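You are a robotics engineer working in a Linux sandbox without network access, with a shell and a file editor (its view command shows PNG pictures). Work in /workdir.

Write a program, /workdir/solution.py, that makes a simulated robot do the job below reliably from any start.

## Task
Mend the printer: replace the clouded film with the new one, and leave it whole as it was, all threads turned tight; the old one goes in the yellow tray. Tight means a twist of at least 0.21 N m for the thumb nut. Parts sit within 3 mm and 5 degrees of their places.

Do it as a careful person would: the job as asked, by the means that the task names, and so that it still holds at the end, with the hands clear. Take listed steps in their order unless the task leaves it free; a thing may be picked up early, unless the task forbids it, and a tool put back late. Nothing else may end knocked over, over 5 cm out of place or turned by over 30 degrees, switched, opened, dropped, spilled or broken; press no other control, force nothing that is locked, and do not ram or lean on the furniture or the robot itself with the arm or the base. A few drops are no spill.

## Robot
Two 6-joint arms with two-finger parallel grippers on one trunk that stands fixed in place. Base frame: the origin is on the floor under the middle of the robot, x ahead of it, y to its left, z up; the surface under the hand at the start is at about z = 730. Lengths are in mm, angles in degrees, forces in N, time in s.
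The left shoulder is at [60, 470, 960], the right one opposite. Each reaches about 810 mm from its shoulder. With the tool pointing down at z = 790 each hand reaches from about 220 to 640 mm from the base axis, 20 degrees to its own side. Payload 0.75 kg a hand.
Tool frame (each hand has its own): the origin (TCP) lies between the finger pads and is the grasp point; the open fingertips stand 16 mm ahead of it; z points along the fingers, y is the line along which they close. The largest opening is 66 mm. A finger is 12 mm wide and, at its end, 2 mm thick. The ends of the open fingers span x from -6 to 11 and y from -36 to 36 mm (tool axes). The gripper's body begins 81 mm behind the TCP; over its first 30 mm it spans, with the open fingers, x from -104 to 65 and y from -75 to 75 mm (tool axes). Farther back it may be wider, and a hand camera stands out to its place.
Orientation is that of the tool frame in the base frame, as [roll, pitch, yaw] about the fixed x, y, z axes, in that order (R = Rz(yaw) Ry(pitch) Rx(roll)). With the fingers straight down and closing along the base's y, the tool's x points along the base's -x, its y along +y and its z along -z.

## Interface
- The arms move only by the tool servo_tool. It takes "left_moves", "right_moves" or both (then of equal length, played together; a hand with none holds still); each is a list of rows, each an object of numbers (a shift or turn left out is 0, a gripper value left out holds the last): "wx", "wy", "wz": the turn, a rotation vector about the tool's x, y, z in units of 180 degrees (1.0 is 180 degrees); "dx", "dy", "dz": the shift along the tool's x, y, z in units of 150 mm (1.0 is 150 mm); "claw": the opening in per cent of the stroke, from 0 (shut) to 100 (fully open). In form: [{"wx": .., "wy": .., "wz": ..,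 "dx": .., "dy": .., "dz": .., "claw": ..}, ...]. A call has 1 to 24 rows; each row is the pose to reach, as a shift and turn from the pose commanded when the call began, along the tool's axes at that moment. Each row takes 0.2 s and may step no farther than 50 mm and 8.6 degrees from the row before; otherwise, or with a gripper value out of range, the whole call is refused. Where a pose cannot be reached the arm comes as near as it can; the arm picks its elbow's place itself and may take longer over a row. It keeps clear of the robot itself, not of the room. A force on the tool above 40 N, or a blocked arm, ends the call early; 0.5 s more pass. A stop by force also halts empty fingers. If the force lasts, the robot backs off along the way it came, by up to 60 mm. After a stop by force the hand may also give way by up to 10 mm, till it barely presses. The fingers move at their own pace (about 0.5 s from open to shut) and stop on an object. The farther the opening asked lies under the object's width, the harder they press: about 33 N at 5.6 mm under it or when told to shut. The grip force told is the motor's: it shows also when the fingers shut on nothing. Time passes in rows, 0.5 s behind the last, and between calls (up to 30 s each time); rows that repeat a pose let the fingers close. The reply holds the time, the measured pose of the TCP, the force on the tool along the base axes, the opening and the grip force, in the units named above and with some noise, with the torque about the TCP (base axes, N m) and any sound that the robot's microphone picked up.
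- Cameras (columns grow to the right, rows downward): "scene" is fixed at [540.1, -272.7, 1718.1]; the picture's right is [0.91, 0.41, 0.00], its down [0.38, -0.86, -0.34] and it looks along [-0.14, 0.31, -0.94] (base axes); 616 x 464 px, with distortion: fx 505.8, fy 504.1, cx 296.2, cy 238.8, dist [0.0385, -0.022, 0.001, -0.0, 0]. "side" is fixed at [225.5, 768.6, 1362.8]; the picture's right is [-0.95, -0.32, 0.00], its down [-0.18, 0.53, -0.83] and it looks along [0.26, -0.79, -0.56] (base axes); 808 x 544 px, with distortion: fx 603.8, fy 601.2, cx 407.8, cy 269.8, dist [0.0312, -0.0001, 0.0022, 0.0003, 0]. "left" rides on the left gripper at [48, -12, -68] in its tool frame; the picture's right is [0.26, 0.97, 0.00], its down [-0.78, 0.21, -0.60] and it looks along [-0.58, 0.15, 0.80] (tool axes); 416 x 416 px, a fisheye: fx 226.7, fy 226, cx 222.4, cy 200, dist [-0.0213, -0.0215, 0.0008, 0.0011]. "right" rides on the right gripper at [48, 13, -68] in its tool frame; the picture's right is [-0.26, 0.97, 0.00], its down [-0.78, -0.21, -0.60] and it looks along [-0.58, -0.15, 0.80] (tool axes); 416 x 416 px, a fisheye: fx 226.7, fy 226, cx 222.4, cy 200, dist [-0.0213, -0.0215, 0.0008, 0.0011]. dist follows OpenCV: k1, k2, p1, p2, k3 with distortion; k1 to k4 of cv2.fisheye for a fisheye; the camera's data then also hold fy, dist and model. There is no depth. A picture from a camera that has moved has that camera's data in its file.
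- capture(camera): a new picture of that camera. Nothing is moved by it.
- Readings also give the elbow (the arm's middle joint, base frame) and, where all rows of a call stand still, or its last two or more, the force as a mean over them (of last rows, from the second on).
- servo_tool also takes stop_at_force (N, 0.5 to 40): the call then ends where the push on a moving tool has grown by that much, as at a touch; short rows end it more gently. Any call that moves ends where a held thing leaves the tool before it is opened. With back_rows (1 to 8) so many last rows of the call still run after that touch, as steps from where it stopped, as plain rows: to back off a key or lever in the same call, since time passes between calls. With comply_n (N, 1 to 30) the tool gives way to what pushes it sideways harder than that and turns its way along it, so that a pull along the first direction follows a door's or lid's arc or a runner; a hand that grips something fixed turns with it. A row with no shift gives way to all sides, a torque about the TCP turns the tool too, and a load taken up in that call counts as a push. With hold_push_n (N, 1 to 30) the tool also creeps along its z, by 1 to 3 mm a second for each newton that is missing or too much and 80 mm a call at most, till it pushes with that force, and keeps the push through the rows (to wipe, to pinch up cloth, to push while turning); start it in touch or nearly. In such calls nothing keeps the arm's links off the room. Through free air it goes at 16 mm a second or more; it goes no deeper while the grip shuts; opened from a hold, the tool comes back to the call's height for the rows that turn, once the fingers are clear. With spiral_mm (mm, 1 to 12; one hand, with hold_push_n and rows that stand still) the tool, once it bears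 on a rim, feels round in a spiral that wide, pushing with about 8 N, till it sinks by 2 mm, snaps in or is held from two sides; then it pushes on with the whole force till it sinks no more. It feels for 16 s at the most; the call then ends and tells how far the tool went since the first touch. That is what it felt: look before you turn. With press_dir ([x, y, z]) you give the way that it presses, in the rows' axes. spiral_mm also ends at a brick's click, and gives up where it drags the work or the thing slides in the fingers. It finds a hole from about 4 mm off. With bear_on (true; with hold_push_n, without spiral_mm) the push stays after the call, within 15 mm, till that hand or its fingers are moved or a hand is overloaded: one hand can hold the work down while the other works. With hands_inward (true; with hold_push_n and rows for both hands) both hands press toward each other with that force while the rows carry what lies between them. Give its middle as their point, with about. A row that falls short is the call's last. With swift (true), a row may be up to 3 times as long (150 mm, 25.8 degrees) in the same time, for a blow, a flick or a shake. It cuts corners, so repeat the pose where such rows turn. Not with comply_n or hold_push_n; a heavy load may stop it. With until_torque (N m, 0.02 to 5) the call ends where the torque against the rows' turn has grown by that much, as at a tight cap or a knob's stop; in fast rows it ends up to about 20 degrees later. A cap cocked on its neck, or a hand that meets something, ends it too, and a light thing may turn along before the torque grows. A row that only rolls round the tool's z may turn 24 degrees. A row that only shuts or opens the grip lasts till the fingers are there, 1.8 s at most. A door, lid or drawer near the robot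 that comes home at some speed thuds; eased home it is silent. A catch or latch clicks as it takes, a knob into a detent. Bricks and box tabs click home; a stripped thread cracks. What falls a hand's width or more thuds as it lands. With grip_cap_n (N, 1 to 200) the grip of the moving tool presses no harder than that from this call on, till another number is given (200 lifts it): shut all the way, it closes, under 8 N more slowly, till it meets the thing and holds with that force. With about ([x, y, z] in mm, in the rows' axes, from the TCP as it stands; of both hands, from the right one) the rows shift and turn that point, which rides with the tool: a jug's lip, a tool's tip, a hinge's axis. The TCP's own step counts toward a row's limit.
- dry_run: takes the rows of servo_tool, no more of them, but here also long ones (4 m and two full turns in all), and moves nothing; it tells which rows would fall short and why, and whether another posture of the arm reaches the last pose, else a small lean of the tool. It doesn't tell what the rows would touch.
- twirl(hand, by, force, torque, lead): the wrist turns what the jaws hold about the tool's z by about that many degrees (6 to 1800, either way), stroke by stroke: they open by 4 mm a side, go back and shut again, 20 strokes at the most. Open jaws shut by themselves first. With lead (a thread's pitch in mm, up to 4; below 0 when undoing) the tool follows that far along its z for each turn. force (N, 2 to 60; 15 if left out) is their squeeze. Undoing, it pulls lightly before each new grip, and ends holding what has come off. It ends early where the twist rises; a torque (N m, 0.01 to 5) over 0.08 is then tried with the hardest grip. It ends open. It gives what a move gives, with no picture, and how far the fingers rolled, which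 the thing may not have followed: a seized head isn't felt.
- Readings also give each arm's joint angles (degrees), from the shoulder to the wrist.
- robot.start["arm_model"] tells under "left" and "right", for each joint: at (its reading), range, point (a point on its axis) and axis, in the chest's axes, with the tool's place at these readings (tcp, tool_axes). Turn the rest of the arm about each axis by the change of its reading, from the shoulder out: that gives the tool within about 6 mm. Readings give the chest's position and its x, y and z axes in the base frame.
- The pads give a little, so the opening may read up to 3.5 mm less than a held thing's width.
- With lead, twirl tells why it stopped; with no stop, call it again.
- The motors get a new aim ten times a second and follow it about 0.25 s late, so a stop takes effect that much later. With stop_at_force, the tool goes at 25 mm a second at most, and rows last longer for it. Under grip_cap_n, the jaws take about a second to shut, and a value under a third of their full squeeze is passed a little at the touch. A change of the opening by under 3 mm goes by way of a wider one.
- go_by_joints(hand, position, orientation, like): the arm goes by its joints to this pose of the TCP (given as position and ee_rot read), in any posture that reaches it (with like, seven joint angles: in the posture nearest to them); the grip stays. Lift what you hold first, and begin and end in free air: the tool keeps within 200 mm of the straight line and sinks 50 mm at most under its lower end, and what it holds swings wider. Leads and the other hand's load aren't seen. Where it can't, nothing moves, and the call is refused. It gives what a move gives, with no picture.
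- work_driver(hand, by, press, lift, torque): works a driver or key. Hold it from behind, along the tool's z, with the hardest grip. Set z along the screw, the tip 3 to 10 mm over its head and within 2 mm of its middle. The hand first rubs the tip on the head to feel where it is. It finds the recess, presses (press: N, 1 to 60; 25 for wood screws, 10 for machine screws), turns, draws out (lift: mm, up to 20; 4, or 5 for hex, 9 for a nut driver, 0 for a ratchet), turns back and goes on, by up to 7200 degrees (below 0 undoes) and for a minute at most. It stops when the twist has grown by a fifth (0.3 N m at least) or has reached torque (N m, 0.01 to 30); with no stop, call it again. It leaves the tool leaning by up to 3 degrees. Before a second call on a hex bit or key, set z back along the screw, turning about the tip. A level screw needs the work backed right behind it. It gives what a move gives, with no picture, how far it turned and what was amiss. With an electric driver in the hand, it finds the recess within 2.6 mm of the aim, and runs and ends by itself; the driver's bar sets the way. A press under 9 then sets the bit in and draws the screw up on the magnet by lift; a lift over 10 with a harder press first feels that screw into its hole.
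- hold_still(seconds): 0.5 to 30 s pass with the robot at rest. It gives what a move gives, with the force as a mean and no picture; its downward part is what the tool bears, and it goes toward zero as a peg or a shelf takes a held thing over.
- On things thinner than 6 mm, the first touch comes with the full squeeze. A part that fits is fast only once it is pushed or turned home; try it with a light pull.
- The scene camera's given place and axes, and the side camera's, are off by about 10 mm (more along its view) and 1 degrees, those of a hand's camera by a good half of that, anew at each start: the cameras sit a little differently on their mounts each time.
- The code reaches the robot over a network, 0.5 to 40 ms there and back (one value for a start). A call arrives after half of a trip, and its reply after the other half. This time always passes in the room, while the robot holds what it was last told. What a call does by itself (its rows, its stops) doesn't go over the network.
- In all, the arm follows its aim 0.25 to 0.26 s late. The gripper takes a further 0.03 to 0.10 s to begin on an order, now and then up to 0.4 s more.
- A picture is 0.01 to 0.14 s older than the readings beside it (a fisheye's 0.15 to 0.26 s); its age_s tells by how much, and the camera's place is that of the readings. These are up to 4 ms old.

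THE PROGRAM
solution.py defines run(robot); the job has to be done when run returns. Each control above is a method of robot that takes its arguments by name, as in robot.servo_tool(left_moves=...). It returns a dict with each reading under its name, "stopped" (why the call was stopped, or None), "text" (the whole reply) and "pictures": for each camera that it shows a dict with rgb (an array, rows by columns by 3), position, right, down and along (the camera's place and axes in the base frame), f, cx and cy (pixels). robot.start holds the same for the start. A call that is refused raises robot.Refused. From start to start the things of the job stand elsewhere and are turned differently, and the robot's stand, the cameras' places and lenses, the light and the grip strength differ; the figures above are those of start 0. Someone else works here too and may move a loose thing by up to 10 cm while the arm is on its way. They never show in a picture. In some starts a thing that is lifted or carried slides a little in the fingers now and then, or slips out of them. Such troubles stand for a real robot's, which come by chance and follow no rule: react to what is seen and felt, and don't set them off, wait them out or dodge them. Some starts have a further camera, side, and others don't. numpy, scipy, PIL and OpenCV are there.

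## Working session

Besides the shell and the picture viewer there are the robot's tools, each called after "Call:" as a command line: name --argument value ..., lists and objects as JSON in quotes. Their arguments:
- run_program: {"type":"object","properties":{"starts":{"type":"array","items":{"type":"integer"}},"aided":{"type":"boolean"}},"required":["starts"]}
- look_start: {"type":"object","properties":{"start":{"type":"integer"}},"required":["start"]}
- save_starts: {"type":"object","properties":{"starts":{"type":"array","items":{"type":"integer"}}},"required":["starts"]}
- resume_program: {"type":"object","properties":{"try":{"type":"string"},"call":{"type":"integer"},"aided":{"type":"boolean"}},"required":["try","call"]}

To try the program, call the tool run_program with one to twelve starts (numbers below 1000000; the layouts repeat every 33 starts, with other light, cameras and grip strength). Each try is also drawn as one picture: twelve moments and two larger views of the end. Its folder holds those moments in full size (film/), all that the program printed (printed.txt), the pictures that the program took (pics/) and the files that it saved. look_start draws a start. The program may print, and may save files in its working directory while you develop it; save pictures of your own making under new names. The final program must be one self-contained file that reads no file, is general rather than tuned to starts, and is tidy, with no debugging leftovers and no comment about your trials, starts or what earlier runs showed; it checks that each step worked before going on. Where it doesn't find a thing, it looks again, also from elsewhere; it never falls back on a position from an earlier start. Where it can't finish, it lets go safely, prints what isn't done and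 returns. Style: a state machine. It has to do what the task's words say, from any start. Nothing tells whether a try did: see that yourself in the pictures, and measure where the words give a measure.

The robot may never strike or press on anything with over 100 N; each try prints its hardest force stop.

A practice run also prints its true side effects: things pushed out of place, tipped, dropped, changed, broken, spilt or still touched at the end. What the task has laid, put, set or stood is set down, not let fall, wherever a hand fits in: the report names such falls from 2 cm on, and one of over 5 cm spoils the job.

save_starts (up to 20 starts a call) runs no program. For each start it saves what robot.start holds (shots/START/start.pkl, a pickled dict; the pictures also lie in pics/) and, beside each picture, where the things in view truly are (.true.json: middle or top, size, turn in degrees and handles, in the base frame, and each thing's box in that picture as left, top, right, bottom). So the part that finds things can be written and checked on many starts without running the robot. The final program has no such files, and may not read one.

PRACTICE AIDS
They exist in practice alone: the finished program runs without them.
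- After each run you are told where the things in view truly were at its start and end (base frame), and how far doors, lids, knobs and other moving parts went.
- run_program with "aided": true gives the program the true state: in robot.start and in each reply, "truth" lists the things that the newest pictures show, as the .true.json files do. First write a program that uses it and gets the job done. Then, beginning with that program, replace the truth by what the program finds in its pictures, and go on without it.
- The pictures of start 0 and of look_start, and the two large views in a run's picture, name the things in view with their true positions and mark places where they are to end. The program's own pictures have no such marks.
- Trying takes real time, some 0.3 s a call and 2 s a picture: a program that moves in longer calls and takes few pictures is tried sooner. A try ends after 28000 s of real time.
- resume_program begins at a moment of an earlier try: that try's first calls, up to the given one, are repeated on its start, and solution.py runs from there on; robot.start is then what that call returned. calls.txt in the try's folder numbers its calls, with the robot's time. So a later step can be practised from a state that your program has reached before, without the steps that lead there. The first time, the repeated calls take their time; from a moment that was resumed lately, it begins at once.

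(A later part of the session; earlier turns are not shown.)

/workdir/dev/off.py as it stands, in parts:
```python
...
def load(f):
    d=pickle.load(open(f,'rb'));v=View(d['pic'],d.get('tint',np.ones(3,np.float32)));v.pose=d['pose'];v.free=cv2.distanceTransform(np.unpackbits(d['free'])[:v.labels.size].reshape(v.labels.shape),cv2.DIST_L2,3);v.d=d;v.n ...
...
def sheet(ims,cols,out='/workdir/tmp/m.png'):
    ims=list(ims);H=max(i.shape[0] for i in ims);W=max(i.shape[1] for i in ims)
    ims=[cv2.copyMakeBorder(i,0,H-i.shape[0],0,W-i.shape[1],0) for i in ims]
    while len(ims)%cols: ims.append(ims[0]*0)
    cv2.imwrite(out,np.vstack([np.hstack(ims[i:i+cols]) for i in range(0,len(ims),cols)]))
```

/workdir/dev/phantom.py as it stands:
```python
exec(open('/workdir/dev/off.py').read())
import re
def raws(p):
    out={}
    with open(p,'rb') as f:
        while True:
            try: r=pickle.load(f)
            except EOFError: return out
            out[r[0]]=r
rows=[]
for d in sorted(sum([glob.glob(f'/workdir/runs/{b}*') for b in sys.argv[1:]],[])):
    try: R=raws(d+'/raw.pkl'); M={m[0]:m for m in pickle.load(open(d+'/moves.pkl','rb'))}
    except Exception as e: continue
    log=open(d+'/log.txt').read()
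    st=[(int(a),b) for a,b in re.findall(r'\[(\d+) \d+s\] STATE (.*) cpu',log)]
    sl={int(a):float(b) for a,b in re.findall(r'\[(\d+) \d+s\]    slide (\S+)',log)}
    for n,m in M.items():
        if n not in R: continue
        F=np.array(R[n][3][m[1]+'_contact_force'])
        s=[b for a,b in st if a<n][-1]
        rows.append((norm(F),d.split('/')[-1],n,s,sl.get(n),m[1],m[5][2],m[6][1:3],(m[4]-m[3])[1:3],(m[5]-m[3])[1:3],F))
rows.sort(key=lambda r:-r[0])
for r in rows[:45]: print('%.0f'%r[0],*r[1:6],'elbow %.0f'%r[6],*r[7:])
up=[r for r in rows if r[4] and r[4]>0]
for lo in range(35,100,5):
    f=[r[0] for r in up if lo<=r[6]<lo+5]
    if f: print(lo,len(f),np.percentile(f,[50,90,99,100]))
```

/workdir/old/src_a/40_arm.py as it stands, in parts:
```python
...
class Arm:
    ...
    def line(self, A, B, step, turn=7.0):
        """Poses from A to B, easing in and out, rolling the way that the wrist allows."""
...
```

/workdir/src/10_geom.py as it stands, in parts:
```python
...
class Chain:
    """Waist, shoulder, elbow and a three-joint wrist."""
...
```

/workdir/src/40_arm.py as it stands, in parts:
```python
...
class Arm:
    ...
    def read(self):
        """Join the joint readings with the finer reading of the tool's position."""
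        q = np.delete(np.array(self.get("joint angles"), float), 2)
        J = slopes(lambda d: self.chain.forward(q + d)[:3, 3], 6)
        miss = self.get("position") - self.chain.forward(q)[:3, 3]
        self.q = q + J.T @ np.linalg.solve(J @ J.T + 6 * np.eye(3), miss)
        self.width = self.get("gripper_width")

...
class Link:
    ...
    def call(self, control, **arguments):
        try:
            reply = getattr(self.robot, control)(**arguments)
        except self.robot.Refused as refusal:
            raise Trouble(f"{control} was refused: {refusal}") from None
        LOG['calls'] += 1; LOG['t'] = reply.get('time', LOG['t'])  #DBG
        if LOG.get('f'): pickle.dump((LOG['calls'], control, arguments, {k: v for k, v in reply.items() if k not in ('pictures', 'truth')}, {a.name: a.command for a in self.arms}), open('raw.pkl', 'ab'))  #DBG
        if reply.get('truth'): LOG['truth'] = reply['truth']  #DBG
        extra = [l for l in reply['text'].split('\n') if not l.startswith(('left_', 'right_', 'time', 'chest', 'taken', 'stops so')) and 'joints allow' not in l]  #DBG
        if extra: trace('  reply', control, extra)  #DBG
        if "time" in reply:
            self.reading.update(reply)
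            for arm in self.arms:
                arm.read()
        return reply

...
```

```bash
cd /workdir && grep -v "  look\|search scene \(tray\|clouded\)" runs/042_start702/log.txt | head -100 | cut -c1-190
```

```text
[201 579s] STATE recover left thumb nut cpu 1
[205 582s] STATE decide left thumb nut cpu 1
[206 582s]   tab 0.03 0.79
[206 582s] STATE pick left thumb nut cpu 3
[206 582s]   strokes left (0, np.float64(-216.29527260435856), np.float64(119.70472739564144))
[206 582s]   plan left thumb nut left yaw -15 lean 0 Printer [ 0. 86. 32.] 132 tilts 1 0 tool 1
[206 582s]   route left 790 0 1 [30. 25.]
[208 587s]   search left left thumb nut q 1.00 41 [187.6   88.42 729.3 ] 2 tilt 0 err [ 3.7  0.4 -0.7] 2 tilt 0
[208 587s] TROUBLE the left thumb nut has moved
[208 587s] STATE recover left thumb nut cpu 4
[212 591s] STATE decide left thumb nut cpu 4
[213 591s]   tab 0.03 0.79
[213 591s] STATE pick left thumb nut cpu 6
[213 591s]   strokes left (0, np.float64(-216.17398029283726), np.float64(119.82601970716274))
[213 591s]   strokes left (0, np.float64(-216.17398029283726), np.float64(119.82601970716274))
[213 591s]   strokes left (0, np.float64(-216.17398029283726), np.float64(119.82601970716274))
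[213 591s]   strokes left (0, np.float64(-216.17398029283726), np.float64(119.82601970716274))
[213 591s]   strokes left (0, np.float64(-216.17398029283726), np.float64(119.82601970716274))
[213 591s]   strokes left (0, np.float64(-216.17398029283726), np.float64(119.82601970716274))
[213 591s]   plan left thumb nut left yaw 165 lean 30 NoneType [420.    60.   729.53] 90 tilts 0 0 tool 30
[213 591s]   route left 790 0 14 [30. 16.]
[215 601s]   search left left thumb nut q 1.00 52 [187.52  88.02 729.47] 1 tilt 0 err [ 3.6  0.  -0.5] 1 tilt 0
[217 603s]   search left left thumb nut q 0.95 62 [187.61  88.55 729.48] -1 tilt 1 err [ 3.7  0.6 -0.5] -1 tilt 0
[218 604s]   reply servo_tool ["left hand out of reach, approached as far as the arm can: row 4 (row 4: the arm would meet the robot's body; short by 3.0 mm and 0.0 degrees)"]
[219 605s]   reply servo_tool ["left hand out of reach, approached as far as the arm can: row 1 (row 1: the arm would meet the robot's body; short by 8.0 mm and 1.0 degrees)"]
[223 608s]    settled 4 [ 2.56 -0.74  0.32 -0.03 -0.19  0.44]
[224 609s]   grip 26.2 32.6
[227 612s]   measure left thumb nut q 1.00 40 [ 0.72 -0.27  0.41 -0.04  0.22  0.19] err [ 4.2  0.5 -0.1] -1 tilt 2
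[227 612s] STATE set_down left thumb nut cpu 10
[227 612s]   route left 870 0 19 [17. 15.]
[229 617s]   measure left thumb nut q 1.00 39 [ 0.06  0.02 -0.01 -0.04 -0.4   0.11] err [ 4.8 -0.3 -0.1] -1 tilt 2
[231 620s]    slide -4.7 lag -2.9 [2.88 2.27] [ 0.33 -0.29  0.5 ] [-13.0, 9.1, 8.3]
[232 620s]    slide -9.3 lag 1.9 [3.66 2.03] [ 0.18 -0.41  0.67] [-11.7, 7.8, 10.8]
[233 622s]    slide -14.0 lag 6.3 [6.08 0.61] [-0.39 -0.82  0.97] [-12.8, 9.8, 16.8]
[237 625s]   search left left thumb nut q 0.97 57 [432.    65.49 729.67] 92 tilt 1 err [ 3.8 -0.6 -0.3] -1 tilt 0
[237 625s] STATE decide left thumb nut cpu 11
[238 625s]   search scene left thumb nut NOT FOUND
[238 625s] STATE find left thumb nut cpu 11
[238 625s]   route left 790 2 20 [ 8. 30.]
[240 630s]   search scene left thumb nut q 1.00 18 [430.44  66.07 729.66] 91 tilt 0 err [ 2.4  0.1 -0.3] -2 tilt 0
[240 630s]   route left 790 0 10 [30. 30.]
[242 635s]   search left left thumb nut q 0.98 43 [432.09  64.68 729.01] 90 tilt 2 err [ 3.9 -1.  -1. ] -3 tilt 0
[242 635s] STATE decide left thumb nut cpu 13
[243 635s] STATE pick left thumb nut cpu 13
[243 635s]   strokes left (0, np.float64(-216.06344525008421), np.float64(119.93655474991577))
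[243 635s]   plan left thumb nut left yaw 165 lean 0 Printer [ 0. 86. 32.] -48 tilts 2 0 tool 2
[243 635s]   route left 790 0 6 [30. 21.]
[245 640s]   search left left thumb nut q 0.97 63 [431.54  65.68 729.9 ] 91 tilt 1 err [ 3.4 -0.1 -0.1] -2 tilt 0
[247 642s]   search left left thumb nut q 0.95 73 [431.39  66.11 729.89] 91 tilt 1 err [ 3.4  0.3 -0.1] -2 tilt 0
[253 647s]    settled 4 [ 2.25  0.84 -1.05 -0.12 -0.21  0.2 ]
[254 648s]   grip 26.2 33.0
[256 650s]   measure left thumb nut q 1.00 49 [-0.52 -2.7   1.11 -0.61 -1.77  0.46] err [ 4.3  1.  -1. ] -1 tilt 1
[256 650s] STATE mount left thumb nut cpu 14
[256 650s]   route left 829 2 39 [17. 18.]
[259 660s]   measure left thumb nut q 1.00 41 [-0.13 -0.01 -0.21  0.05 -0.31 -0.29] err [ 3.5 -0.9 -0.9] -1 tilt 1
[264 664s]    settled 4 [ 1.74  0.18  3.33 -0.58  0.64  0.37]
[265 664s]   measure left thumb nut q 1.00 42 [-0.07 -0.05 -0.08 -0.06  0.12 -0.05] err [ 4.  -0.3 -0.2] -1 tilt 2
[265 664s]   offsets [ 1.84  0.14 10.38] lean [-0.56  0.71]
[270 668s]    settled 4 [ 3.07 -1.23  1.33 -0.52 -0.26  0.41]
[271 668s]   measure left thumb nut q 1.00 44 [0.05 0.05 0.1  0.15 0.14 0.  ] err [ 4.1 -0.6  0.1] -1 tilt 0
[271 668s]   offsets [ 3.1  -1.09  5.63] lean [-0.3  -0.28]
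[276 672s]    settled 4 [ 3.56 -1.43  2.5  -0.29 -0.53  0.23]
[277 672s]   measure left thumb nut q 1.00 45 [-0.01 -0.02  0.   -0.02  0.04 -0.04] err [ 3.3 -0.2  0.8] -0 tilt 0
[277 672s]   offsets [ 3.3  -1.74  7.27] lean [-0.37 -0.48]
[277 672s] STATE lower_on_studs left thumb nut cpu 16
[278 674s]    slide -4.4 lag -2.4 [1.92 0.19] [0.01 0.02 0.17] [-12.0, 14.8, 6.1]
[279 674s]    slide -8.9 lag 2.0 [ 2.38 -1.23] [-0.26 -0.3   0.17] [9.7, -10.5, -2.5]
[280 676s]    slide -13.3 lag 6.5 [ 2.93 -3.1 ] [-0.68 -0.47  0.16] [-0.3, 1.5, 6.1]
[281 676s]   measure left thumb nut q 1.00 51 [-0.    0.05  0.02  0.24  0.18  0.15] err [ 3.4 -0.2  0.1] -1 tilt 1
[281 676s]   offsets [ 6.39 -4.73 -0.45] lean [-0.64 -1.  ]
[281 676s]   caught 0
[284 687s]    slide -2.4 lag 2.6 [ 0.76 -0.89] [-0.24 -0.18  0.01] [-18.4, 22.9, 11.9]
[285 687s]   measure left thumb nut q 1.00 51 [ 1.44 -0.24 -0.32  0.31 -1.26  0.13] err [ 3.8 -1.5 -0. ] -0 tilt 0
[285 687s]   offsets [-0.26 -1.13 -3.58] lean [ 0.04 -0.56]
[285 687s] STATE screw_on left thumb nut cpu 17
[285 687s]   strokes left (0, np.float64(-215.9612886366486), np.float64(120.03871136335141))
[285 687s]   least room 3.9 tilt 2.7
[286 690s]   reply servo_tool ['stopped in row 7 (left hand): the force on the tool passed its limit at 40 N (the readings are from after the stop); the commanded pose is now the measured on
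[286 690s] TROUBLE stopped in row 7 (left hand): the force on the tool passed its limit at 40 N (the readings are from after the stop); the commanded pose is now the measured one
[286 690s] STATE recover left thumb nut cpu 17
[291 694s] STATE decide left thumb nut cpu 17
[292 694s]   tab 0.03 0.83
[292 694s] STATE screw_on left thumb nut cpu 19
[292 694s]   strokes left (0, np.float64(-215.9612886366486), np.float64(120.03871136335141))
[292 694s]   route left 790 0 9 [30. 12.]
[294 700s]   measure left thumb nut q 0.99 74 [ 0.77  0.83  0.06  0.04 -0.08 -7.57] err [ 4.3 -1.1 -0.4] 2 tilt 0
[296 702s]   measure left thumb nut q 0.95 83 [ 0.65  0.96 -0.04  0.08 -0.04 -1.2 ] err [ 4.3 -1.1 -0.4] 0 tilt 0
[297 703s]    settled 1 [-0.53 -0.13 -0.86 -0.14 -0.11  0.29]
[298 704s]   grip 26.2 32.5
[298 704s]   least room 7.4 tilt 0.0
[299 708s]    turned -313 to 1716 z 37.2 [5.6, -7.5, 13.4] [0.24, 0.22, 0.07] 26.2 [-0.81 -0.25  0.85] -215.8
[300 708s]   measure left thumb nut q 1.00 51 [ 0.25  0.4   0.15  0.58  0.51 -0.03] err [ 4.7 -0.9 -0.2] -0 tilt 0
[300 708s]   started [-0.05 -0.88  5.29]
[302 712s]   measure left thumb nut q 1.00 86 [ 1.14  0.26 -0.07  0.08 -0.08 -1.1 ] err [ 4.2 -1.  -0.2] -1 tilt 0
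[306 716s]    settled 4 [ 0.33  0.39 -0.14 -0.05 -0.19 -0.07]
[307 716s]   grip 26.2 33.3
[308 720s]    turned -329 to 1387 z 36.3 [-0.9, 2.0, 0.3] [-0.02, 0.16, 0.08] 26.2 [ 0.24 -0.24  0.08] -215.7
[310 724s]   measure left thumb nut q 0.98 82 [ 1.15 -0.37 -0.04  0.04 -0.06  0.67] err [ 4.1 -1.  -0.2] -1 tilt 0
[310 724s]    settled 0 [ 0.27  0.37  0.45 -0.22 -0.3  -0.75]
[311 726s]   grip 26.2 33.3
```

View /workdir/runs/042_start702/film.png

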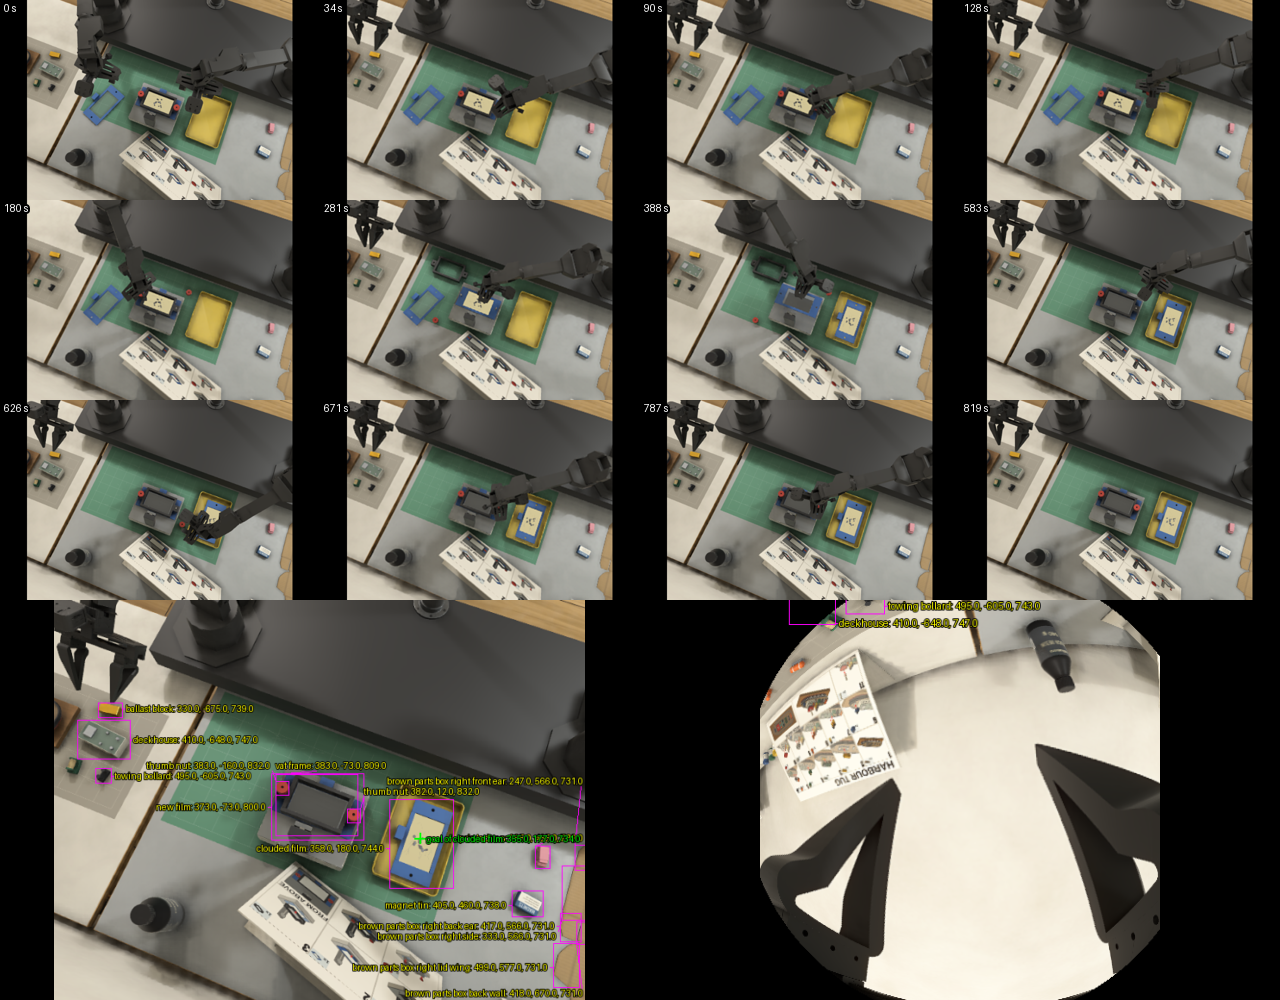

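```bash
cd /workdir && cat > dev/short.py <<'EOF'
exec(open('/workdir/dev/phantom.py').read().split('rows=[]')[0])
from collections import Counter
C=Counter();ex={}
for d in sorted(sum([glob.glob(f'/workdir/runs/{b}*') for b in sys.argv[1:]],[])):
    try: R=raws(d+'/raw.pkl')
    except Exception: continue
    for n,r in R.items():
        for l in r[3]['text'].split('\n'):
            if 'reach' in l or 'joints allow' in l:
                k=re.sub(r'[\d.]+','N',l)[:200];C[k]+=1;ex[k]=(d[-12:],n,l,r[3]['stopped'],[x for x in r[3] if not x.startswith(('left_','right_'))])
for k,c in C.most_common(12): print(c,ex[k])
EOF
python3 dev/short.py 029 03 042; python3 - <<'EOF'
exec(open('/workdir/dev/phantom.py').read().split('rows=[]')[0])
R=raws('/workdir/runs/042_start702/raw.pkl')
ch=Chain((60,470,960),1)
for n in range(214,232):
    r=R[n]
    if r[1]=='servo_tool': print(n,r[4]['left']-np.delete(r[3]['left_joint angles'],2),r[3]['left_position'],r[3]['left_contact_force'])
print(R[219][3]['text'])
EOF
```

```text
7930 ('042_start702', 380, "right joints allow a turn about the tool's z of: [190.0, -150.0]", None, ['stopped', 'text', 'time', "right joints allow a turn about the tool's z of", 'chest position', 'chest axes', 'stops so far'])
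5886 ('042_start702', 358, "left joints allow a turn about the tool's z of: [150.0, -200.0]", None, ['stopped', 'text', 'time', "left joints allow a turn about the tool's z of", 'chest position', 'chest axes', 'stops so far'])
232 ('039_start220', 401, "right joints allow a turn about the tool's z of: [340.0, 0.0]", None, ['stopped', 'text', 'time', "right joints allow a turn about the tool's z of", 'chest position', 'chest axes'])
196 ('042_start702', 284, "left joints allow a turn about the tool's z of: [340.0, 0.0]", None, ['stopped', 'text', 'time', "left joints allow a turn about the tool's z of", 'chest position', 'chest axes', 'stops so far'])
2 ('042_start702', 219, "left hand out of reach, approached as far as the arm can: row 1 (row 1: the arm would meet the robot's body; short by 8.0 mm and 1.0 degrees)", None, ['stopped', 'text', 'time', 'left hand out of reach, approached as far as the arm can', "left joints allow a turn about the tool's z of", 'chest position', 'chest axes', 'stops so far'])
214 [-0.2  -0.2  -1.03  0.18  0.58 -0.25] [223.1, 83.9, 793.6] [-6.1, 7.8, 3.5]
216 [ 0.18 -0.47  0.41  0.37 -0.13 -0.4 ] [203.8, 86.4, 770.6] [3.6, -4.3, 4.7]
218 [ 0.48 -0.16  0.42  0.22 -0.37 -0.44] [193.1, 89.0, 760.2] [0.7, -1.0, 4.4]
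219 [ 0.59 -1.31  0.53  0.23 -0.08 -0.56] [192.9, 89.1, 760.0] [1.5, 0.6, 3.3]
220 [ 0.69 -1.38  0.64  0.25 -0.08 -0.67] [192.8, 89.2, 759.9] [1.0, -0.4, 3.9]
221 [ 0.69 -1.35  0.76  0.27 -0.06 -0.79] [192.7, 89.3, 759.7] [0.8, 0.3, 4.4]
222 [ 0.78 -1.33  0.82  0.29 -0.07 -0.84] [192.9, 89.2, 759.8] [0.4, 0.6, 3.7]
223 [ 0.78 -1.34  0.82  0.32 -0.07 -0.84] [192.8, 89.3, 759.7] [1.1, 0.1, 4.9]
224 [ 0.78 -1.34  0.72  0.32 -0.07 -0.84] [192.6, 89.3, 759.5] [1.3, -1.1, 3.8]
225 [ 0.36 -1.24  0.1   0.31  0.11 -0.95] [213.3, 91.5, 760.8] [-10.9, 15.2, 4.2]
226 [ 0.52 -3.65  0.85  0.14  0.27 -0.33] [215.1, 94.4, 788.6] [6.3, -12.6, -9.1]
228 [ 0.5  -0.89  0.17  0.94  0.49 -0.65] [426.0, 75.9, 785.3] [4.2, -3.7, 4.9]
230 [ 0.74 -0.92 -0.35  1.32  0.17 -1.23] [426.4, 74.8, 765.8] [-10.5, 8.8, 4.9]
231 [ 0.29 -0.65 -0.52  0.58  0.15 -0.58] [429.3, 77.1, 758.2] [-13.0, 9.1, 8.3]
time: 605.1
left_position: [192.9, 89.1, 760.0]
left_ee_rot: [176.5, 32.6, -18.8]
left_contact_force: [1.5, 0.6, 3.3]
left_torque: [0.06, 0.13, 0.01]
left_gripper_width: 41.1
left_grip_force: 0.0
left_joint angles: [59.4, 44.0, 0.0, 89.4, 24.6, 71.9, -151.5]
left_elbow: [188.0, 253.9, 1133.9]
left hand out of reach, approached as far as the arm can: row 1 (row 1: the arm would meet the robot's body; short by 8.0 mm and 1.0 degrees)
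right_position: [399.1, -495.9, 1075.0]
right_ee_rot: [179.6, 54.2, 179.8]
right_contact_force: [-1.0, -0.7, 0.1]
right_torque: [0.02, -0.06, 0.02]
right_gripper_width: 38.1
right_grip_force: 0.0
right_joint angles: [-8.6, -33.6, 0.0, 133.4, 15.9, 27.3, -19.3]
right_elbow: [-54.9, -453.0, 1243.0]
left joints allow a turn about the tool's z of: [0.0, -30.0]
chest position: [-0.0, 0.1, 960.2]
chest axes: [[1.0, 0.0, 0.0], [0.0, 1.0, 0.0], [0.0, 0.0, 1.0]]
stops so far: 1, the hardest at 40 N
```

```bash
cd /workdir && python3 - <<'EOF'
import re,glob,numpy as np
rows=[]
for f in sorted(glob.glob('/workdir/runs/0[234]*/log.txt')):
    t=open(f).read()
    for seg in t.split('STATE ')[1:]:
        for m in re.finditer(r'settled (\d) \[(.*?)\]\n.*grip (\S+) (\S+)',seg):
            x=np.array(m[2].split(),float);rows.append((max(np.hypot(*x[:2]),abs(x[2])/1.5),f.split('/')[-2],seg.split(' cpu')[0],x[:3],m[3]))
rows.sort(key=lambda r:-r[0]);print(len(rows))
for r in rows[:25]:print(r[1:])
EOF
```

```text
3244
('024_start201', 'pick clouded film', array([ 2.01, -3.99, 14.37]), '0.0')
('021_start123', 'tighten right thumb nut', array([0.79, 1.18, 9.98]), '26.2')
('030_start200', 'pick left thumb nut', array([-4.4 , -0.58, -0.22]), '26.0')
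('029_start603', 'screw_on left thumb nut', array([ 2.4 , -2.19,  5.3 ]), '25.8')
('021_start123', 'screw_on right thumb nut', array([-0.17, -2.3 , -5.09]), '26.2')
('039_start214', 'screw_on left thumb nut', array([-2.72,  1.83, -3.2 ]), '25.9')
('032_start208', 'unscrew left thumb nut', array([-3.25,  0.36, -3.27]), '26.4')
('039_start214', 'screw_on left thumb nut', array([-3.05,  1.06, -3.59]), '25.9')
('039_start214', 'screw_on left thumb nut', array([-2.95,  1.24, -4.47]), '25.9')
('039_start214', 'screw_on left thumb nut', array([-2.23,  2.23, -3.38]), '26.3')
('031_start205', 'pick frame', array([ 1.43, -2.47,  4.63]), '9.5')
('039_start214', 'screw_on left thumb nut', array([-2.88,  0.21, -2.13]), '26.3')
('039_start214', 'tighten left thumb nut', array([-2.26,  1.65, -3.81]), '26.3')
('020_start16', 'decide', array([-0.37,  1.87, -4.14]), '26.3')
('039_start214', 'screw_on left thumb nut', array([-2.1 ,  1.67, -2.47]), '26.3')
('039_start214', 'screw_on left thumb nut', array([-2.07,  1.7 , -3.6 ]), '25.9')
('042_start702', 'pick left thumb nut', array([ 2.56, -0.74,  0.32]), '26.2')
('039_start214', 'screw_on left thumb nut', array([-1.74,  2.  , -3.53]), '26.3')
('039_start214', 'screw_on left thumb nut', array([-2.34,  1.14, -2.91]), '26.3')
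('023_start197', 'screw_on left thumb nut', array([-1.82,  1.58, -3.81]), '26.0')
('039_start214', 'screw_on left thumb nut', array([-2.08,  1.45, -2.69]), '25.9')
('030_start200', 'tighten left thumb nut', array([-2.51,  0.16, -2.57]), '26.0')
('039_start214', 'screw_on left thumb nut', array([-1.86,  1.68, -2.26]), '26.3')
('039_start214', 'screw_on left thumb nut', array([-2.49,  0.19, -2.95]), '26.3')
('023_start187', 'tighten left thumb nut', array([ 0.26,  1.53, -3.66]), '26.2')
```

```bash
cd /workdir && grep -n "TROUBLE\|DROP\|reply\|STATE\|settled 4" runs/039_start214/log.txt | cut -c1-150 | tail -62; python3 - <<'EOF'
exec(open('/workdir/dev/phantom.py').read().split('rows=[]')[0])
R=raws('/workdir/runs/039_start214/raw.pkl')
print([(n,r[2]['hand']) for n,r in R.items() if r[1]=='go_by_joints'])
L=[n for n,r in R.items() if 'left_moves' in r[2]]
for n in L[-75:-50]:
    r=R[n];print(n,r[4]['left']-np.delete(r[3]['left_joint angles'],2),r[3]['left_joint angles'],r[3]['left_contact_force'],r[3]['left_gripper_width'])
EOF
```

```text
322:[300 458s] STATE recover clouded film cpu 39
323:[304 462s] STATE decide clouded film cpu 39
328:[305 462s] STATE find clouded film cpu 41
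335:[309 473s] STATE decide clouded film cpu 44
340:[310 473s] STATE pick clouded film cpu 46
346:[321 492s]    settled 4 [-1.76  0.75 -1.96 -0.23 -0.47  0.05]
359:[332 504s] STATE set_down clouded film cpu 47
371:[344 520s] STATE decide clouded film cpu 48
376:[345 520s] STATE pick new film cpu 50
388:[354 538s] STATE mount new film cpu 55
390:[355 541s]   reply servo_tool ['stopped in row 1 (right hand): the held thing left the tool; the commanded pose is now the measured one']
391:[355 541s] TROUBLE stopped in row 1 (right hand): the held thing left the tool; the commanded pose is now the measured one
392:[355 541s] STATE recover new film cpu 55
393:[360 546s] STATE decide new film cpu 55
399:[361 546s] STATE find new film cpu 58
405:[365 555s] STATE decide new film cpu 60
412:[366 555s] STATE pick new film cpu 63
423:[374 629s] STATE mount new film cpu 172
427:[382 644s]    settled 4 [ 0.37  0.33 -0.05  0.06  0.15 -0.07]
431:[383 644s] STATE lower_on_studs new film cpu 173
452:[402 668s] STATE decide new film cpu 177
457:[403 668s] STATE pick frame cpu 179
468:[411 683s] STATE mount frame cpu 181
472:[418 692s]    settled 4 [ 0.78  1.09 -1.1   0.23 -0.31  0.19]
476:[419 692s] STATE lower_on_studs frame cpu 182
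495:[436 712s] STATE decide frame cpu 183
498:[437 712s] STATE pick right thumb nut cpu 185
510:[445 724s] STATE mount right thumb nut cpu 185
514:[453 737s]    settled 4 [ 0.24 -0.39 -1.4  -0.06 -0.2  -0.01]
518:[454 737s] STATE lower_on_studs right thumb nut cpu 186
525:[458 740s] STATE screw_on right thumb nut cpu 187
564:[493 806s] STATE decide right thumb nut cpu 190
568:[494 806s] STATE pick left thumb nut cpu 192
581:[505 822s] STATE mount left thumb nut cpu 193
585:[512 830s]    settled 4 [-3.45  2.88 -5.84  0.59  0.66 -0.08]
589:[518 835s]    settled 4 [-1.49  2.12 -2.91  0.63  0.28 -0.26]
593:[524 839s]    settled 4 [-1.59  0.77 -3.3   0.22  0.29 -0.09]
597:[525 839s] STATE lower_on_studs left thumb nut cpu 194
603:[528 840s] STATE screw_on left thumb nut cpu 194
612:[537 853s]    settled 4 [-1.01  0.54 -2.86  0.08  0.14 -0.03]
621:[547 866s]    settled 4 [-2.88  0.21 -2.13  0.24  0.36 -0.12]
630:[557 879s]    settled 4 [-1.35 -0.05 -1.92 -0.04  0.02 -0.08]
635:[566 891s]    settled 4 [-2.72  1.83 -3.2   0.3   0.49  0.01]
640:[575 903s]    settled 4 [-2.49  0.19 -2.95  0.04  0.41 -0.08]
645:[584 915s]    settled 4 [-1.86  1.68 -2.26  0.16  0.44  0.31]
650:[593 927s]    settled 4 [-1.74  2.   -3.53  0.38  0.31 -0.01]
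655:[602 939s]    settled 4 [-2.95  1.24 -4.47  0.05  0.42 -0.15]
660:[611 950s]    settled 4 [-3.05  1.06 -3.59  0.25  0.38 -0.09]
665:[620 962s]    settled 4 [-1.7   1.32 -2.38  0.2   0.24  0.04]
670:[629 974s]    settled 4 [-1.43  0.92 -2.73  0.18  0.12 -0.09]
675:[638 986s]    settled 4 [-2.34  1.14 -2.91  0.36  0.41 -0.04]
680:[647 998s]    settled 4 [-2.23  2.23 -3.38  0.52  0.28  0.03]
685:[656 1010s]    settled 4 [-2.07  1.7  -3.6   0.19  0.27  0.04]
690:[665 1022s]    settled 4 [-2.1   1.67 -2.47  0.5   0.37 -0.28]
695:[674 1034s]    settled 4 [-1.64  1.5  -2.86  0.19  0.23 -0.03]
700:[683 1046s]    settled 4 [-2.08  1.45 -2.69  0.31  0.35 -0.07]
703:[685 1050s] STATE tighten left thumb nut cpu 202
707:[692 1058s]    settled 4 [-2.26  1.65 -3.81  0.5   0.33 -0.29]
715:[700 1064s] STATE decide left thumb nut cpu 203
718:[701 1064s] STATE tighten right thumb nut cpu 205
740:[721 1087s] STATE decide right thumb nut cpu 206
743:[722 1087s] STATE inspect right thumb nut cpu 208
[(2, 'left'), (8, 'right'), (218, 'right'), (360, 'right')]
618 [-0.33 -1.77 -1.61 -0.68  0.7   0.26] [57.4, 46.3, 0.0, 61.7, -20.1, 61.6, 58.2] [-5.4, 7.5, -4.7] 41.1
619 [-0.36 -1.78 -1.61 -0.78  0.78  0.29] [57.4, 46.3, 0.0, 61.7, -20.1, 61.6, 58.2] [-4.4, 7.1, -4.5] 41.1
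620 [-0.39 -1.81 -1.51 -0.64  0.84  0.12] [57.4, 46.3, 0.0, 61.6, -20.3, 61.6, 58.4] [-2.8, 4.0, -3.0] 41.1
621 [-0.49 -1.71 -1.61 -0.64  0.94  0.12] [57.5, 46.2, 0.0, 61.7, -20.3, 61.5, 58.4] [7.4, -13.7, 0.7] 26.3
622 [ 0.01  0.14 -2.13  0.03  1.83  0.01] [45.0, 53.0, 0.0, 48.7, 17.7, 75.1, -83.0] [-13.8, 13.4, 0.3] 26.3
623 [-0.06 -0.06 -2.26 -0.51  1.29  0.26] [57.5, 46.0, 0.0, 62.8, -20.6, 61.1, 60.1] [-12.7, 20.7, 0.9] 41.1
625 [-0.38 -0.45 -1.65  0.05  0.33 -0.53] [57.5, 46.1, 0.0, 62.5, -20.2, 61.3, 57.9] [-6.8, 9.2, 2.7] 41.1
626 [-0.46 -1.77 -1.55 -0.35  0.3  -0.18] [57.5, 46.1, 0.0, 62.1, -20.2, 61.0, 57.4] [2.1, -4.5, -1.6] 41.1
627 [-0.43 -1.73 -1.55 -0.17  0.63  0.02] [57.4, 46.1, 0.0, 62.1, -20.4, 61.0, 57.7] [-2.8, 3.8, -4.1] 41.1
628 [-0.49 -1.74 -1.55  0.12  0.76 -0.34] [57.4, 46.1, 0.0, 62.1, -20.3, 61.0, 57.6] [3.1, -6.2, -3.0] 41.1
629 [-0.52 -1.76 -1.55  0.14  0.89 -0.37] [57.4, 46.1, 0.0, 62.1, -20.3, 61.0, 57.6] [2.7, -5.5, -2.4] 41.1
630 [-0.42 -1.76 -1.45 -0.46  0.79  0.43] [57.3, 46.1, 0.0, 62.0, -19.7, 61.1, 56.8] [-7.4, 8.7, -2.0] 26.3
631 [ 0.03  0.12 -2.19  0.05  2.02  0.17] [44.8, 53.1, 0.0, 48.7, 18.2, 75.1, -83.7] [-13.7, 13.5, -0.3] 26.3
632 [-0.13 -0.3  -1.9  -0.38  1.01  0.18] [57.4, 46.4, 0.0, 62.4, -20.2, 61.5, 60.3] [-12.9, 20.1, 0.4] 41.1
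634 [-0.12 -1.79 -1.44 -0.47  0.36 -0.36] [57.5, 46.4, 0.0, 61.9, -20.3, 61.8, 59.1] [-2.7, 4.5, -4.4] 41.1
635 [-0.33 -1.75 -1.64 -0.58  0.48  0.17] [57.5, 46.4, 0.0, 61.8, -20.3, 61.7, 58.5] [-5.4, 8.9, -3.7] 41.1
636 [-0.28 -1.77 -1.64 -0.69  0.52  0.41] [57.4, 46.4, 0.0, 61.8, -20.3, 61.7, 58.7] [1.0, -3.5, -3.4] 41.1
637 [-0.05 -1.8  -1.54 -0.79  0.56  0.3 ] [57.4, 46.4, 0.0, 61.7, -20.3, 61.7, 58.9] [-4.9, 8.4, -3.6] 41.1
638 [-0.15 -1.79 -1.34 -0.75  0.4   0.1 ] [57.5, 46.4, 0.0, 61.5, -20.4, 61.9, 58.9] [-4.5, 7.6, -4.5] 41.1
639 [-0.25 -1.79 -1.34 -0.85  0.5   0.1 ] [57.6, 46.4, 0.0, 61.5, -20.3, 61.8, 58.9] [2.4, -4.3, 0.2] 26.3
640 [ 0.2  -0.02 -1.89  0.31  1.54  0.16] [44.9, 53.1, 0.0, 48.7, 17.7, 75.2, -83.3] [-13.3, 16.7, -0.4] 26.3
641 [-0.03 -0.16 -2.18 -0.59  1.08  0.41] [57.4, 46.2, 0.0, 62.7, -20.6, 61.3, 60.1] [-11.6, 20.6, 1.7] 41.1
643 [-0.13 -0.26 -2.04 -0.4   0.99 -0.29] [57.7, 46.3, 0.0, 62.3, -20.6, 61.4, 59.7] [-12.6, 20.2, 0.0] 41.1
644 [-0.45 -0.16 -2.24 -0.33  1.28 -0.16] [57.7, 46.3, 0.0, 62.2, -20.7, 61.4, 59.5] [-11.1, 17.8, 0.4] 41.1
645 [-0.45 -0.27 -1.84 -0.2   0.74  0.02] [57.6, 46.5, 0.0, 61.8, -20.6, 62.0, 59.5] [-14.3, 20.6, 0.4] 41.1
```

```bash
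cd /workdir && python3 - <<'EOF'
exec(open('/workdir/dev/phantom.py').read().split('rows=[]')[0])
print(pickle.load(open('shots/0/start.pkl','rb'))['arm_model']['left']['range'])
R=raws('/workdir/runs/039_start214/raw.pkl')
L=[n for n,r in R.items() if 'left_moves' in r[2]]
for n in L:
    r=R[n]
    if 250<n<325 : print(n,len(r[2]['left_moves']),r[2]['swift'],r[4]['left']-np.delete(r[3]['left_joint angles'],2),r[3]['left_joint angles'],r[3]['left_position'],r[3]['left_gripper_width'])
EOF
grep -n "STATE\|plan" runs/039_start214/log.txt | sed -n 26,48p | cut -c1-160; for f in runs/029*/log.txt runs/03[129]*/log.txt; do echo -n "$(echo $f | cut -c6-17):$(grep -c 'settled 4' $f)/$(grep -c settled $f) "; done
```

```text
[[-175.0, 175.0], [-104.0, 70.0], [0.0, 0.0], [2.0, 178.0], [-175.0, 175.0], [-105.0, 126.0], [-175.0, 175.0]]
279 15 True [-0.12  0.04 -1.87  0.09  0.7   0.3 ] [57.1, 50.9, 0.0, 49.6, 9.5, 63.9, 141.5] [371.2, -66.3, 858.5] 34.0
281 7 False [-0.35  0.19 -1.12  0.19  0.18 -0.08] [57.2, 52.6, 0.0, 52.2, 10.3, 59.4, 140.6] [369.2, -67.6, 828.6] 34.0
283 5 False [-0.32 -0.08 -1.19  0.41 -0.13 -0.27] [57.2, 54.3, 0.0, 52.4, 10.4, 57.5, 140.2] [370.5, -68.4, 810.6] 34.0
284 1 False [-0.02 -1.87 -0.31 -0.24 -0.48  0.36] [57.2, 54.4, 0.0, 52.4, 10.1, 57.3, 140.3] [371.5, -68.5, 809.7] 34.0
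285 1 False [-0.1  -1.76 -0.34 -0.19 -0.62  0.43] [57.3, 54.4, 0.0, 52.4, 10.0, 57.3, 140.3] [371.2, -68.7, 809.8] 34.0
286 1 False [-0.5  -0.2  -1.26  0.32  0.25 -0.31] [57.3, 54.6, 0.0, 52.2, 10.6, 57.7, 140.2] [369.5, -68.6, 809.1] 34.0
287 1 False [-0.23 -1.78 -0.69 -0.07 -0.21  0.07] [57.4, 54.6, 0.0, 52.5, 9.8, 56.9, 140.8] [370.8, -69.1, 807.6] 34.0
288 1 False [-0.39 -0.02 -1.7   0.35  0.55  0.04] [57.1, 54.5, 0.0, 52.5, 10.6, 57.4, 139.8] [370.4, -67.6, 808.2] 34.0
289 1 False [-0.09 -0.12 -1.5   0.15  0.35  0.24] [56.8, 54.6, 0.0, 52.3, 10.8, 57.6, 139.6] [372.9, -66.3, 808.2] 18.9
290 4 False [-0.09 -2.79 -1.17 -0.25  0.28  0.22] [56.8, 53.7, 0.0, 52.3, 10.8, 58.4, 139.8] [372.3, -66.1, 816.8] 18.9
291 1 False [-0.18 -1.66 -1.68 -0.14  1.14  0.47] [56.9, 53.7, 0.0, 52.3, 10.5, 58.4, 139.8] [372.4, -66.0, 817.0] 18.9
292 4 False [-0.5  -2.67 -1.32  0.28  0.33  0.02] [56.9, 52.9, 0.0, 51.4, 10.3, 60.1, 140.5] [373.4, -66.7, 830.1] 18.9
293 1 False [-0.42 -0.04 -1.74  0.28  1.03 -0.04] [56.8, 52.9, 0.0, 51.4, 10.5, 60.3, 140.3] [372.7, -65.9, 829.9] 18.9
294 4 False [-0.42 -2.23 -2.11  0.08  1.08  0.13] [56.8, 51.7, 0.0, 51.3, 10.1, 61.0, 140.7] [374.2, -66.2, 842.6] 18.9
295 1 False [-0.31  0.05 -1.64  0.11  0.75  0.45] [56.7, 52.3, 0.0, 49.9, 10.5, 62.7, 140.6] [372.9, -66.0, 843.0] 18.9
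296 4 False [-0.05 -2.79 -1.21 -0.11  0.24  0.15] [57.0, 51.6, 0.0, 49.3, 10.0, 63.6, 141.2] [371.7, -67.3, 852.7] 18.9
297 4 False [-0.38 -1.67 -1.75 -0.02  0.69  0.39] [56.7, 51.6, 0.0, 49.5, 10.1, 63.8, 141.1] [374.0, -64.6, 851.9] 18.9
298 3 False [-0.1  -2.6  -1.82 -0.03  0.5   0.3 ] [57.0, 50.7, 0.0, 49.4, 9.8, 64.3, 141.3] [372.3, -66.0, 861.7] 18.9
299 2 False [-0.1  -2.5  -1.52 -0.03  0.2   0.1 ] [57.0, 50.6, 0.0, 49.1, 9.8, 64.6, 141.5] [371.5, -66.7, 864.4] 24.1
300 1 False [-0.1  -2.5  -1.32 -0.03  0.1   0.1 ] [57.0, 50.6, 0.0, 48.9, 9.8, 64.7, 141.5] [371.7, -67.3, 865.5] 0.0
301 1 False [-0.07 -1.61 -1.01  0.09  0.3   0.05] [57.0, 50.5, 0.0, 49.5, 9.8, 64.4, 141.5] [371.1, -65.9, 862.4] 0.0
302 1 False [-0.18 -1.65 -1.28  0.08  0.39  0.05] [57.1, 50.5, 0.0, 50.4, 9.8, 64.0, 141.5] [369.6, -63.7, 857.9] 0.0
303 1 False [-0.18 -1.65 -1.68  0.08  0.89  0.05] [57.1, 50.5, 0.0, 50.8, 9.8, 63.5, 141.5] [369.3, -64.1, 856.1] 11.8
304 4 False [-0.11 -2.62 -1.28 -0.28  0.2   0.56] [57.1, 48.5, 0.0, 48.0, 9.5, 68.1, 142.2] [368.0, -63.3, 889.6] 11.8
306 17 True [ 0.33 -0.98  0.02 -1.09 -0.92  1.27] [-9.1, -34.1, 0.0, 132.8, 16.4, 28.1, -23.2] [398.4, 497.6, 1080.8] 11.8
312 15 True [-0.01 -0.07 -1.65 -0.19  0.55  0.04] [57.5, 52.4, 0.0, 46.4, 9.6, 65.5, -37.7] [370.4, -73.3, 860.5] 34.0
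314 7 False [-0.38 -0.36 -0.33  0.41 -0.61 -0.16] [57.5, 54.5, 0.0, 48.5, 9.7, 61.6, -38.6] [370.4, -73.0, 827.9] 34.0
316 5 False [-0.37 -0.13 -0.6   0.21 -0.13  0.01] [57.5, 55.6, 0.0, 49.7, 10.2, 58.9, -39.3] [371.0, -73.8, 811.2] 34.0
317 1 False [-0.27 -1.57 -1.07  0.05  0.16  0.03] [57.7, 55.4, 0.0, 50.4, 9.5, 57.9, -38.7] [371.2, -74.0, 809.7] 33.7
318 1 False [-0.44  0.21 -2.03  0.34  1.06 -0.12] [57.5, 55.4, 0.0, 50.4, 10.1, 58.3, -39.1] [370.6, -73.2, 809.9] 34.0
319 1 False [-0.53  0.34 -2.1   0.4   1.    0.02] [57.5, 55.5, 0.0, 50.1, 10.1, 58.7, -39.1] [370.4, -72.7, 810.1] 34.0
320 1 False [-0.51  0.34 -2.1   0.36  0.96  0.02] [57.4, 55.5, 0.0, 50.1, 10.2, 58.8, -39.1] [370.4, -72.7, 810.1] 34.0
321 1 False [-0.21 -1.46 -1.26 -0.33  0.27  0.32] [57.5, 55.3, 0.0, 50.8, 10.1, 57.5, -39.2] [371.6, -73.7, 809.7] 34.0
322 1 False [-0.21 -1.36 -1.26  0.07  0.37  0.32] [57.5, 55.2, 0.0, 50.8, 9.7, 57.4, -39.2] [373.0, -73.5, 810.1] 18.9
323 4 False [-0.18 -2.56 -1.62 -0.19  0.83  0.19] [57.5, 54.1, 0.0, 51.2, 9.6, 57.9, -39.0] [372.1, -72.7, 819.3] 18.9
324 1 False [-0.51  0.12 -1.63 -0.12  0.8   0.52] [57.5, 54.3, 0.0, 50.4, 9.4, 59.0, -39.1] [372.8, -71.8, 821.0] 18.9
253:[234 374s] STATE recover frame cpu 30
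258:[241 381s] STATE decide frame cpu 30
261:[242 381s] STATE find frame cpu 31
267:[246 389s] STATE decide frame cpu 33
271:[247 389s] STATE pick frame cpu 34
272:[247 389s]   plan frame right yaw 90 lean -10 NoneType [ 501.   -270.    728.99] 60 tilts 0 0 tool 10
289:[265 413s] STATE set_down frame cpu 36
299:[276 427s] STATE decide frame cpu 37
304:[277 427s] STATE pick clouded film cpu 38
305:[277 427s]   plan clouded film left yaw 90 lean -20 Thing [-15.   0.   4.] 180 tilts 0 0 tool 20
322:[300 458s] STATE recover clouded film cpu 39
323:[304 462s] STATE decide clouded film cpu 39
328:[305 462s] STATE find clouded film cpu 41
335:[309 473s] STATE decide clouded film cpu 44
340:[310 473s] STATE pick clouded film cpu 46
341:[310 473s]   plan clouded film left yaw -90 lean 20 Thing [15.  0.  4.] 0 tilts 0 0 tool 20
359:[332 504s] STATE set_down clouded film cpu 47
371:[344 520s] STATE decide clouded film cpu 48
376:[345 520s] STATE pick new film cpu 50
377:[345 520s]   plan new film right yaw 90 lean 0 Printer [0. 0. 0.] 0 tilts 0 0 tool 0
388:[354 538s] STATE mount new film cpu 55
392:[355 541s] STATE recover new film cpu 55
393:[360 546s] STATE decide new film cpu 55
029_start600:4/43 029_start601:6/63 029_start602:4/46 029_start603:7/46 029_start604:6/78 029_start605:5/44 029_start606:6/44 029_start607:5/43 029_start608:4/44 029_start609:3/42 029_start610:7/66 029_start611:3/43 031_start204:3/44 031_start205:9/81 031_start206:12/48 031_start207:0/14 031_start208:10/52 031_start209:0/16 032_start205:7/57 032_start208:8/44 032_start209:0/8 032_start210:2/51 032_start211:5/43 032_start212:0/7 039_start213:2/45 039_start214:26/69 039_start215:2/49 039_start216:1/18 039_start217:14/52 039_start218:5/49 039_start219:6/48 039_start220:5/48 
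```

```bash
cd /workdir && cat > dev/lagplot.py <<'EOF'
exec(open('/workdir/dev/phantom.py').read().split('rows=[]')[0])
ims=[]
for d in sys.argv[1:]:
    R=raws(f'/workdir/runs/{d}/raw.pkl');M={m[0]:m for m in pickle.load(open(f'/workdir/runs/{d}/moves.pkl','rb'))}
    for j in (1,2,4):
        im=np.full((160,420,3),255,np.uint8)
        for v in (-3,-2,-1,0,1): cv2.line(im,(0,int(50-v*30)),(410,int(50-v*30)),(0,0,0) if v==0 else (200,200,200),1)
        for n,m in M.items():
            if n in R and m[2] and m[5][2]<95:
                v=(R[n][4][m[1]]-m[5])[j];cv2.circle(im,(int(n*0.55),int(50-v*30)),2,(0,0,255) if m[1]=='left' else (255,0,0),-1)
        cv2.putText(im,f'{d} joint {j}',(3,12),0,0.45,(0,120,0),1);ims.append(im)
sheet(ims,3)
EOF
python3 dev/lagplot.py 039_start214 039_start217 031_start206 031_start208 029_start603 029_start601 039_start220
```

```text
(no output)
```

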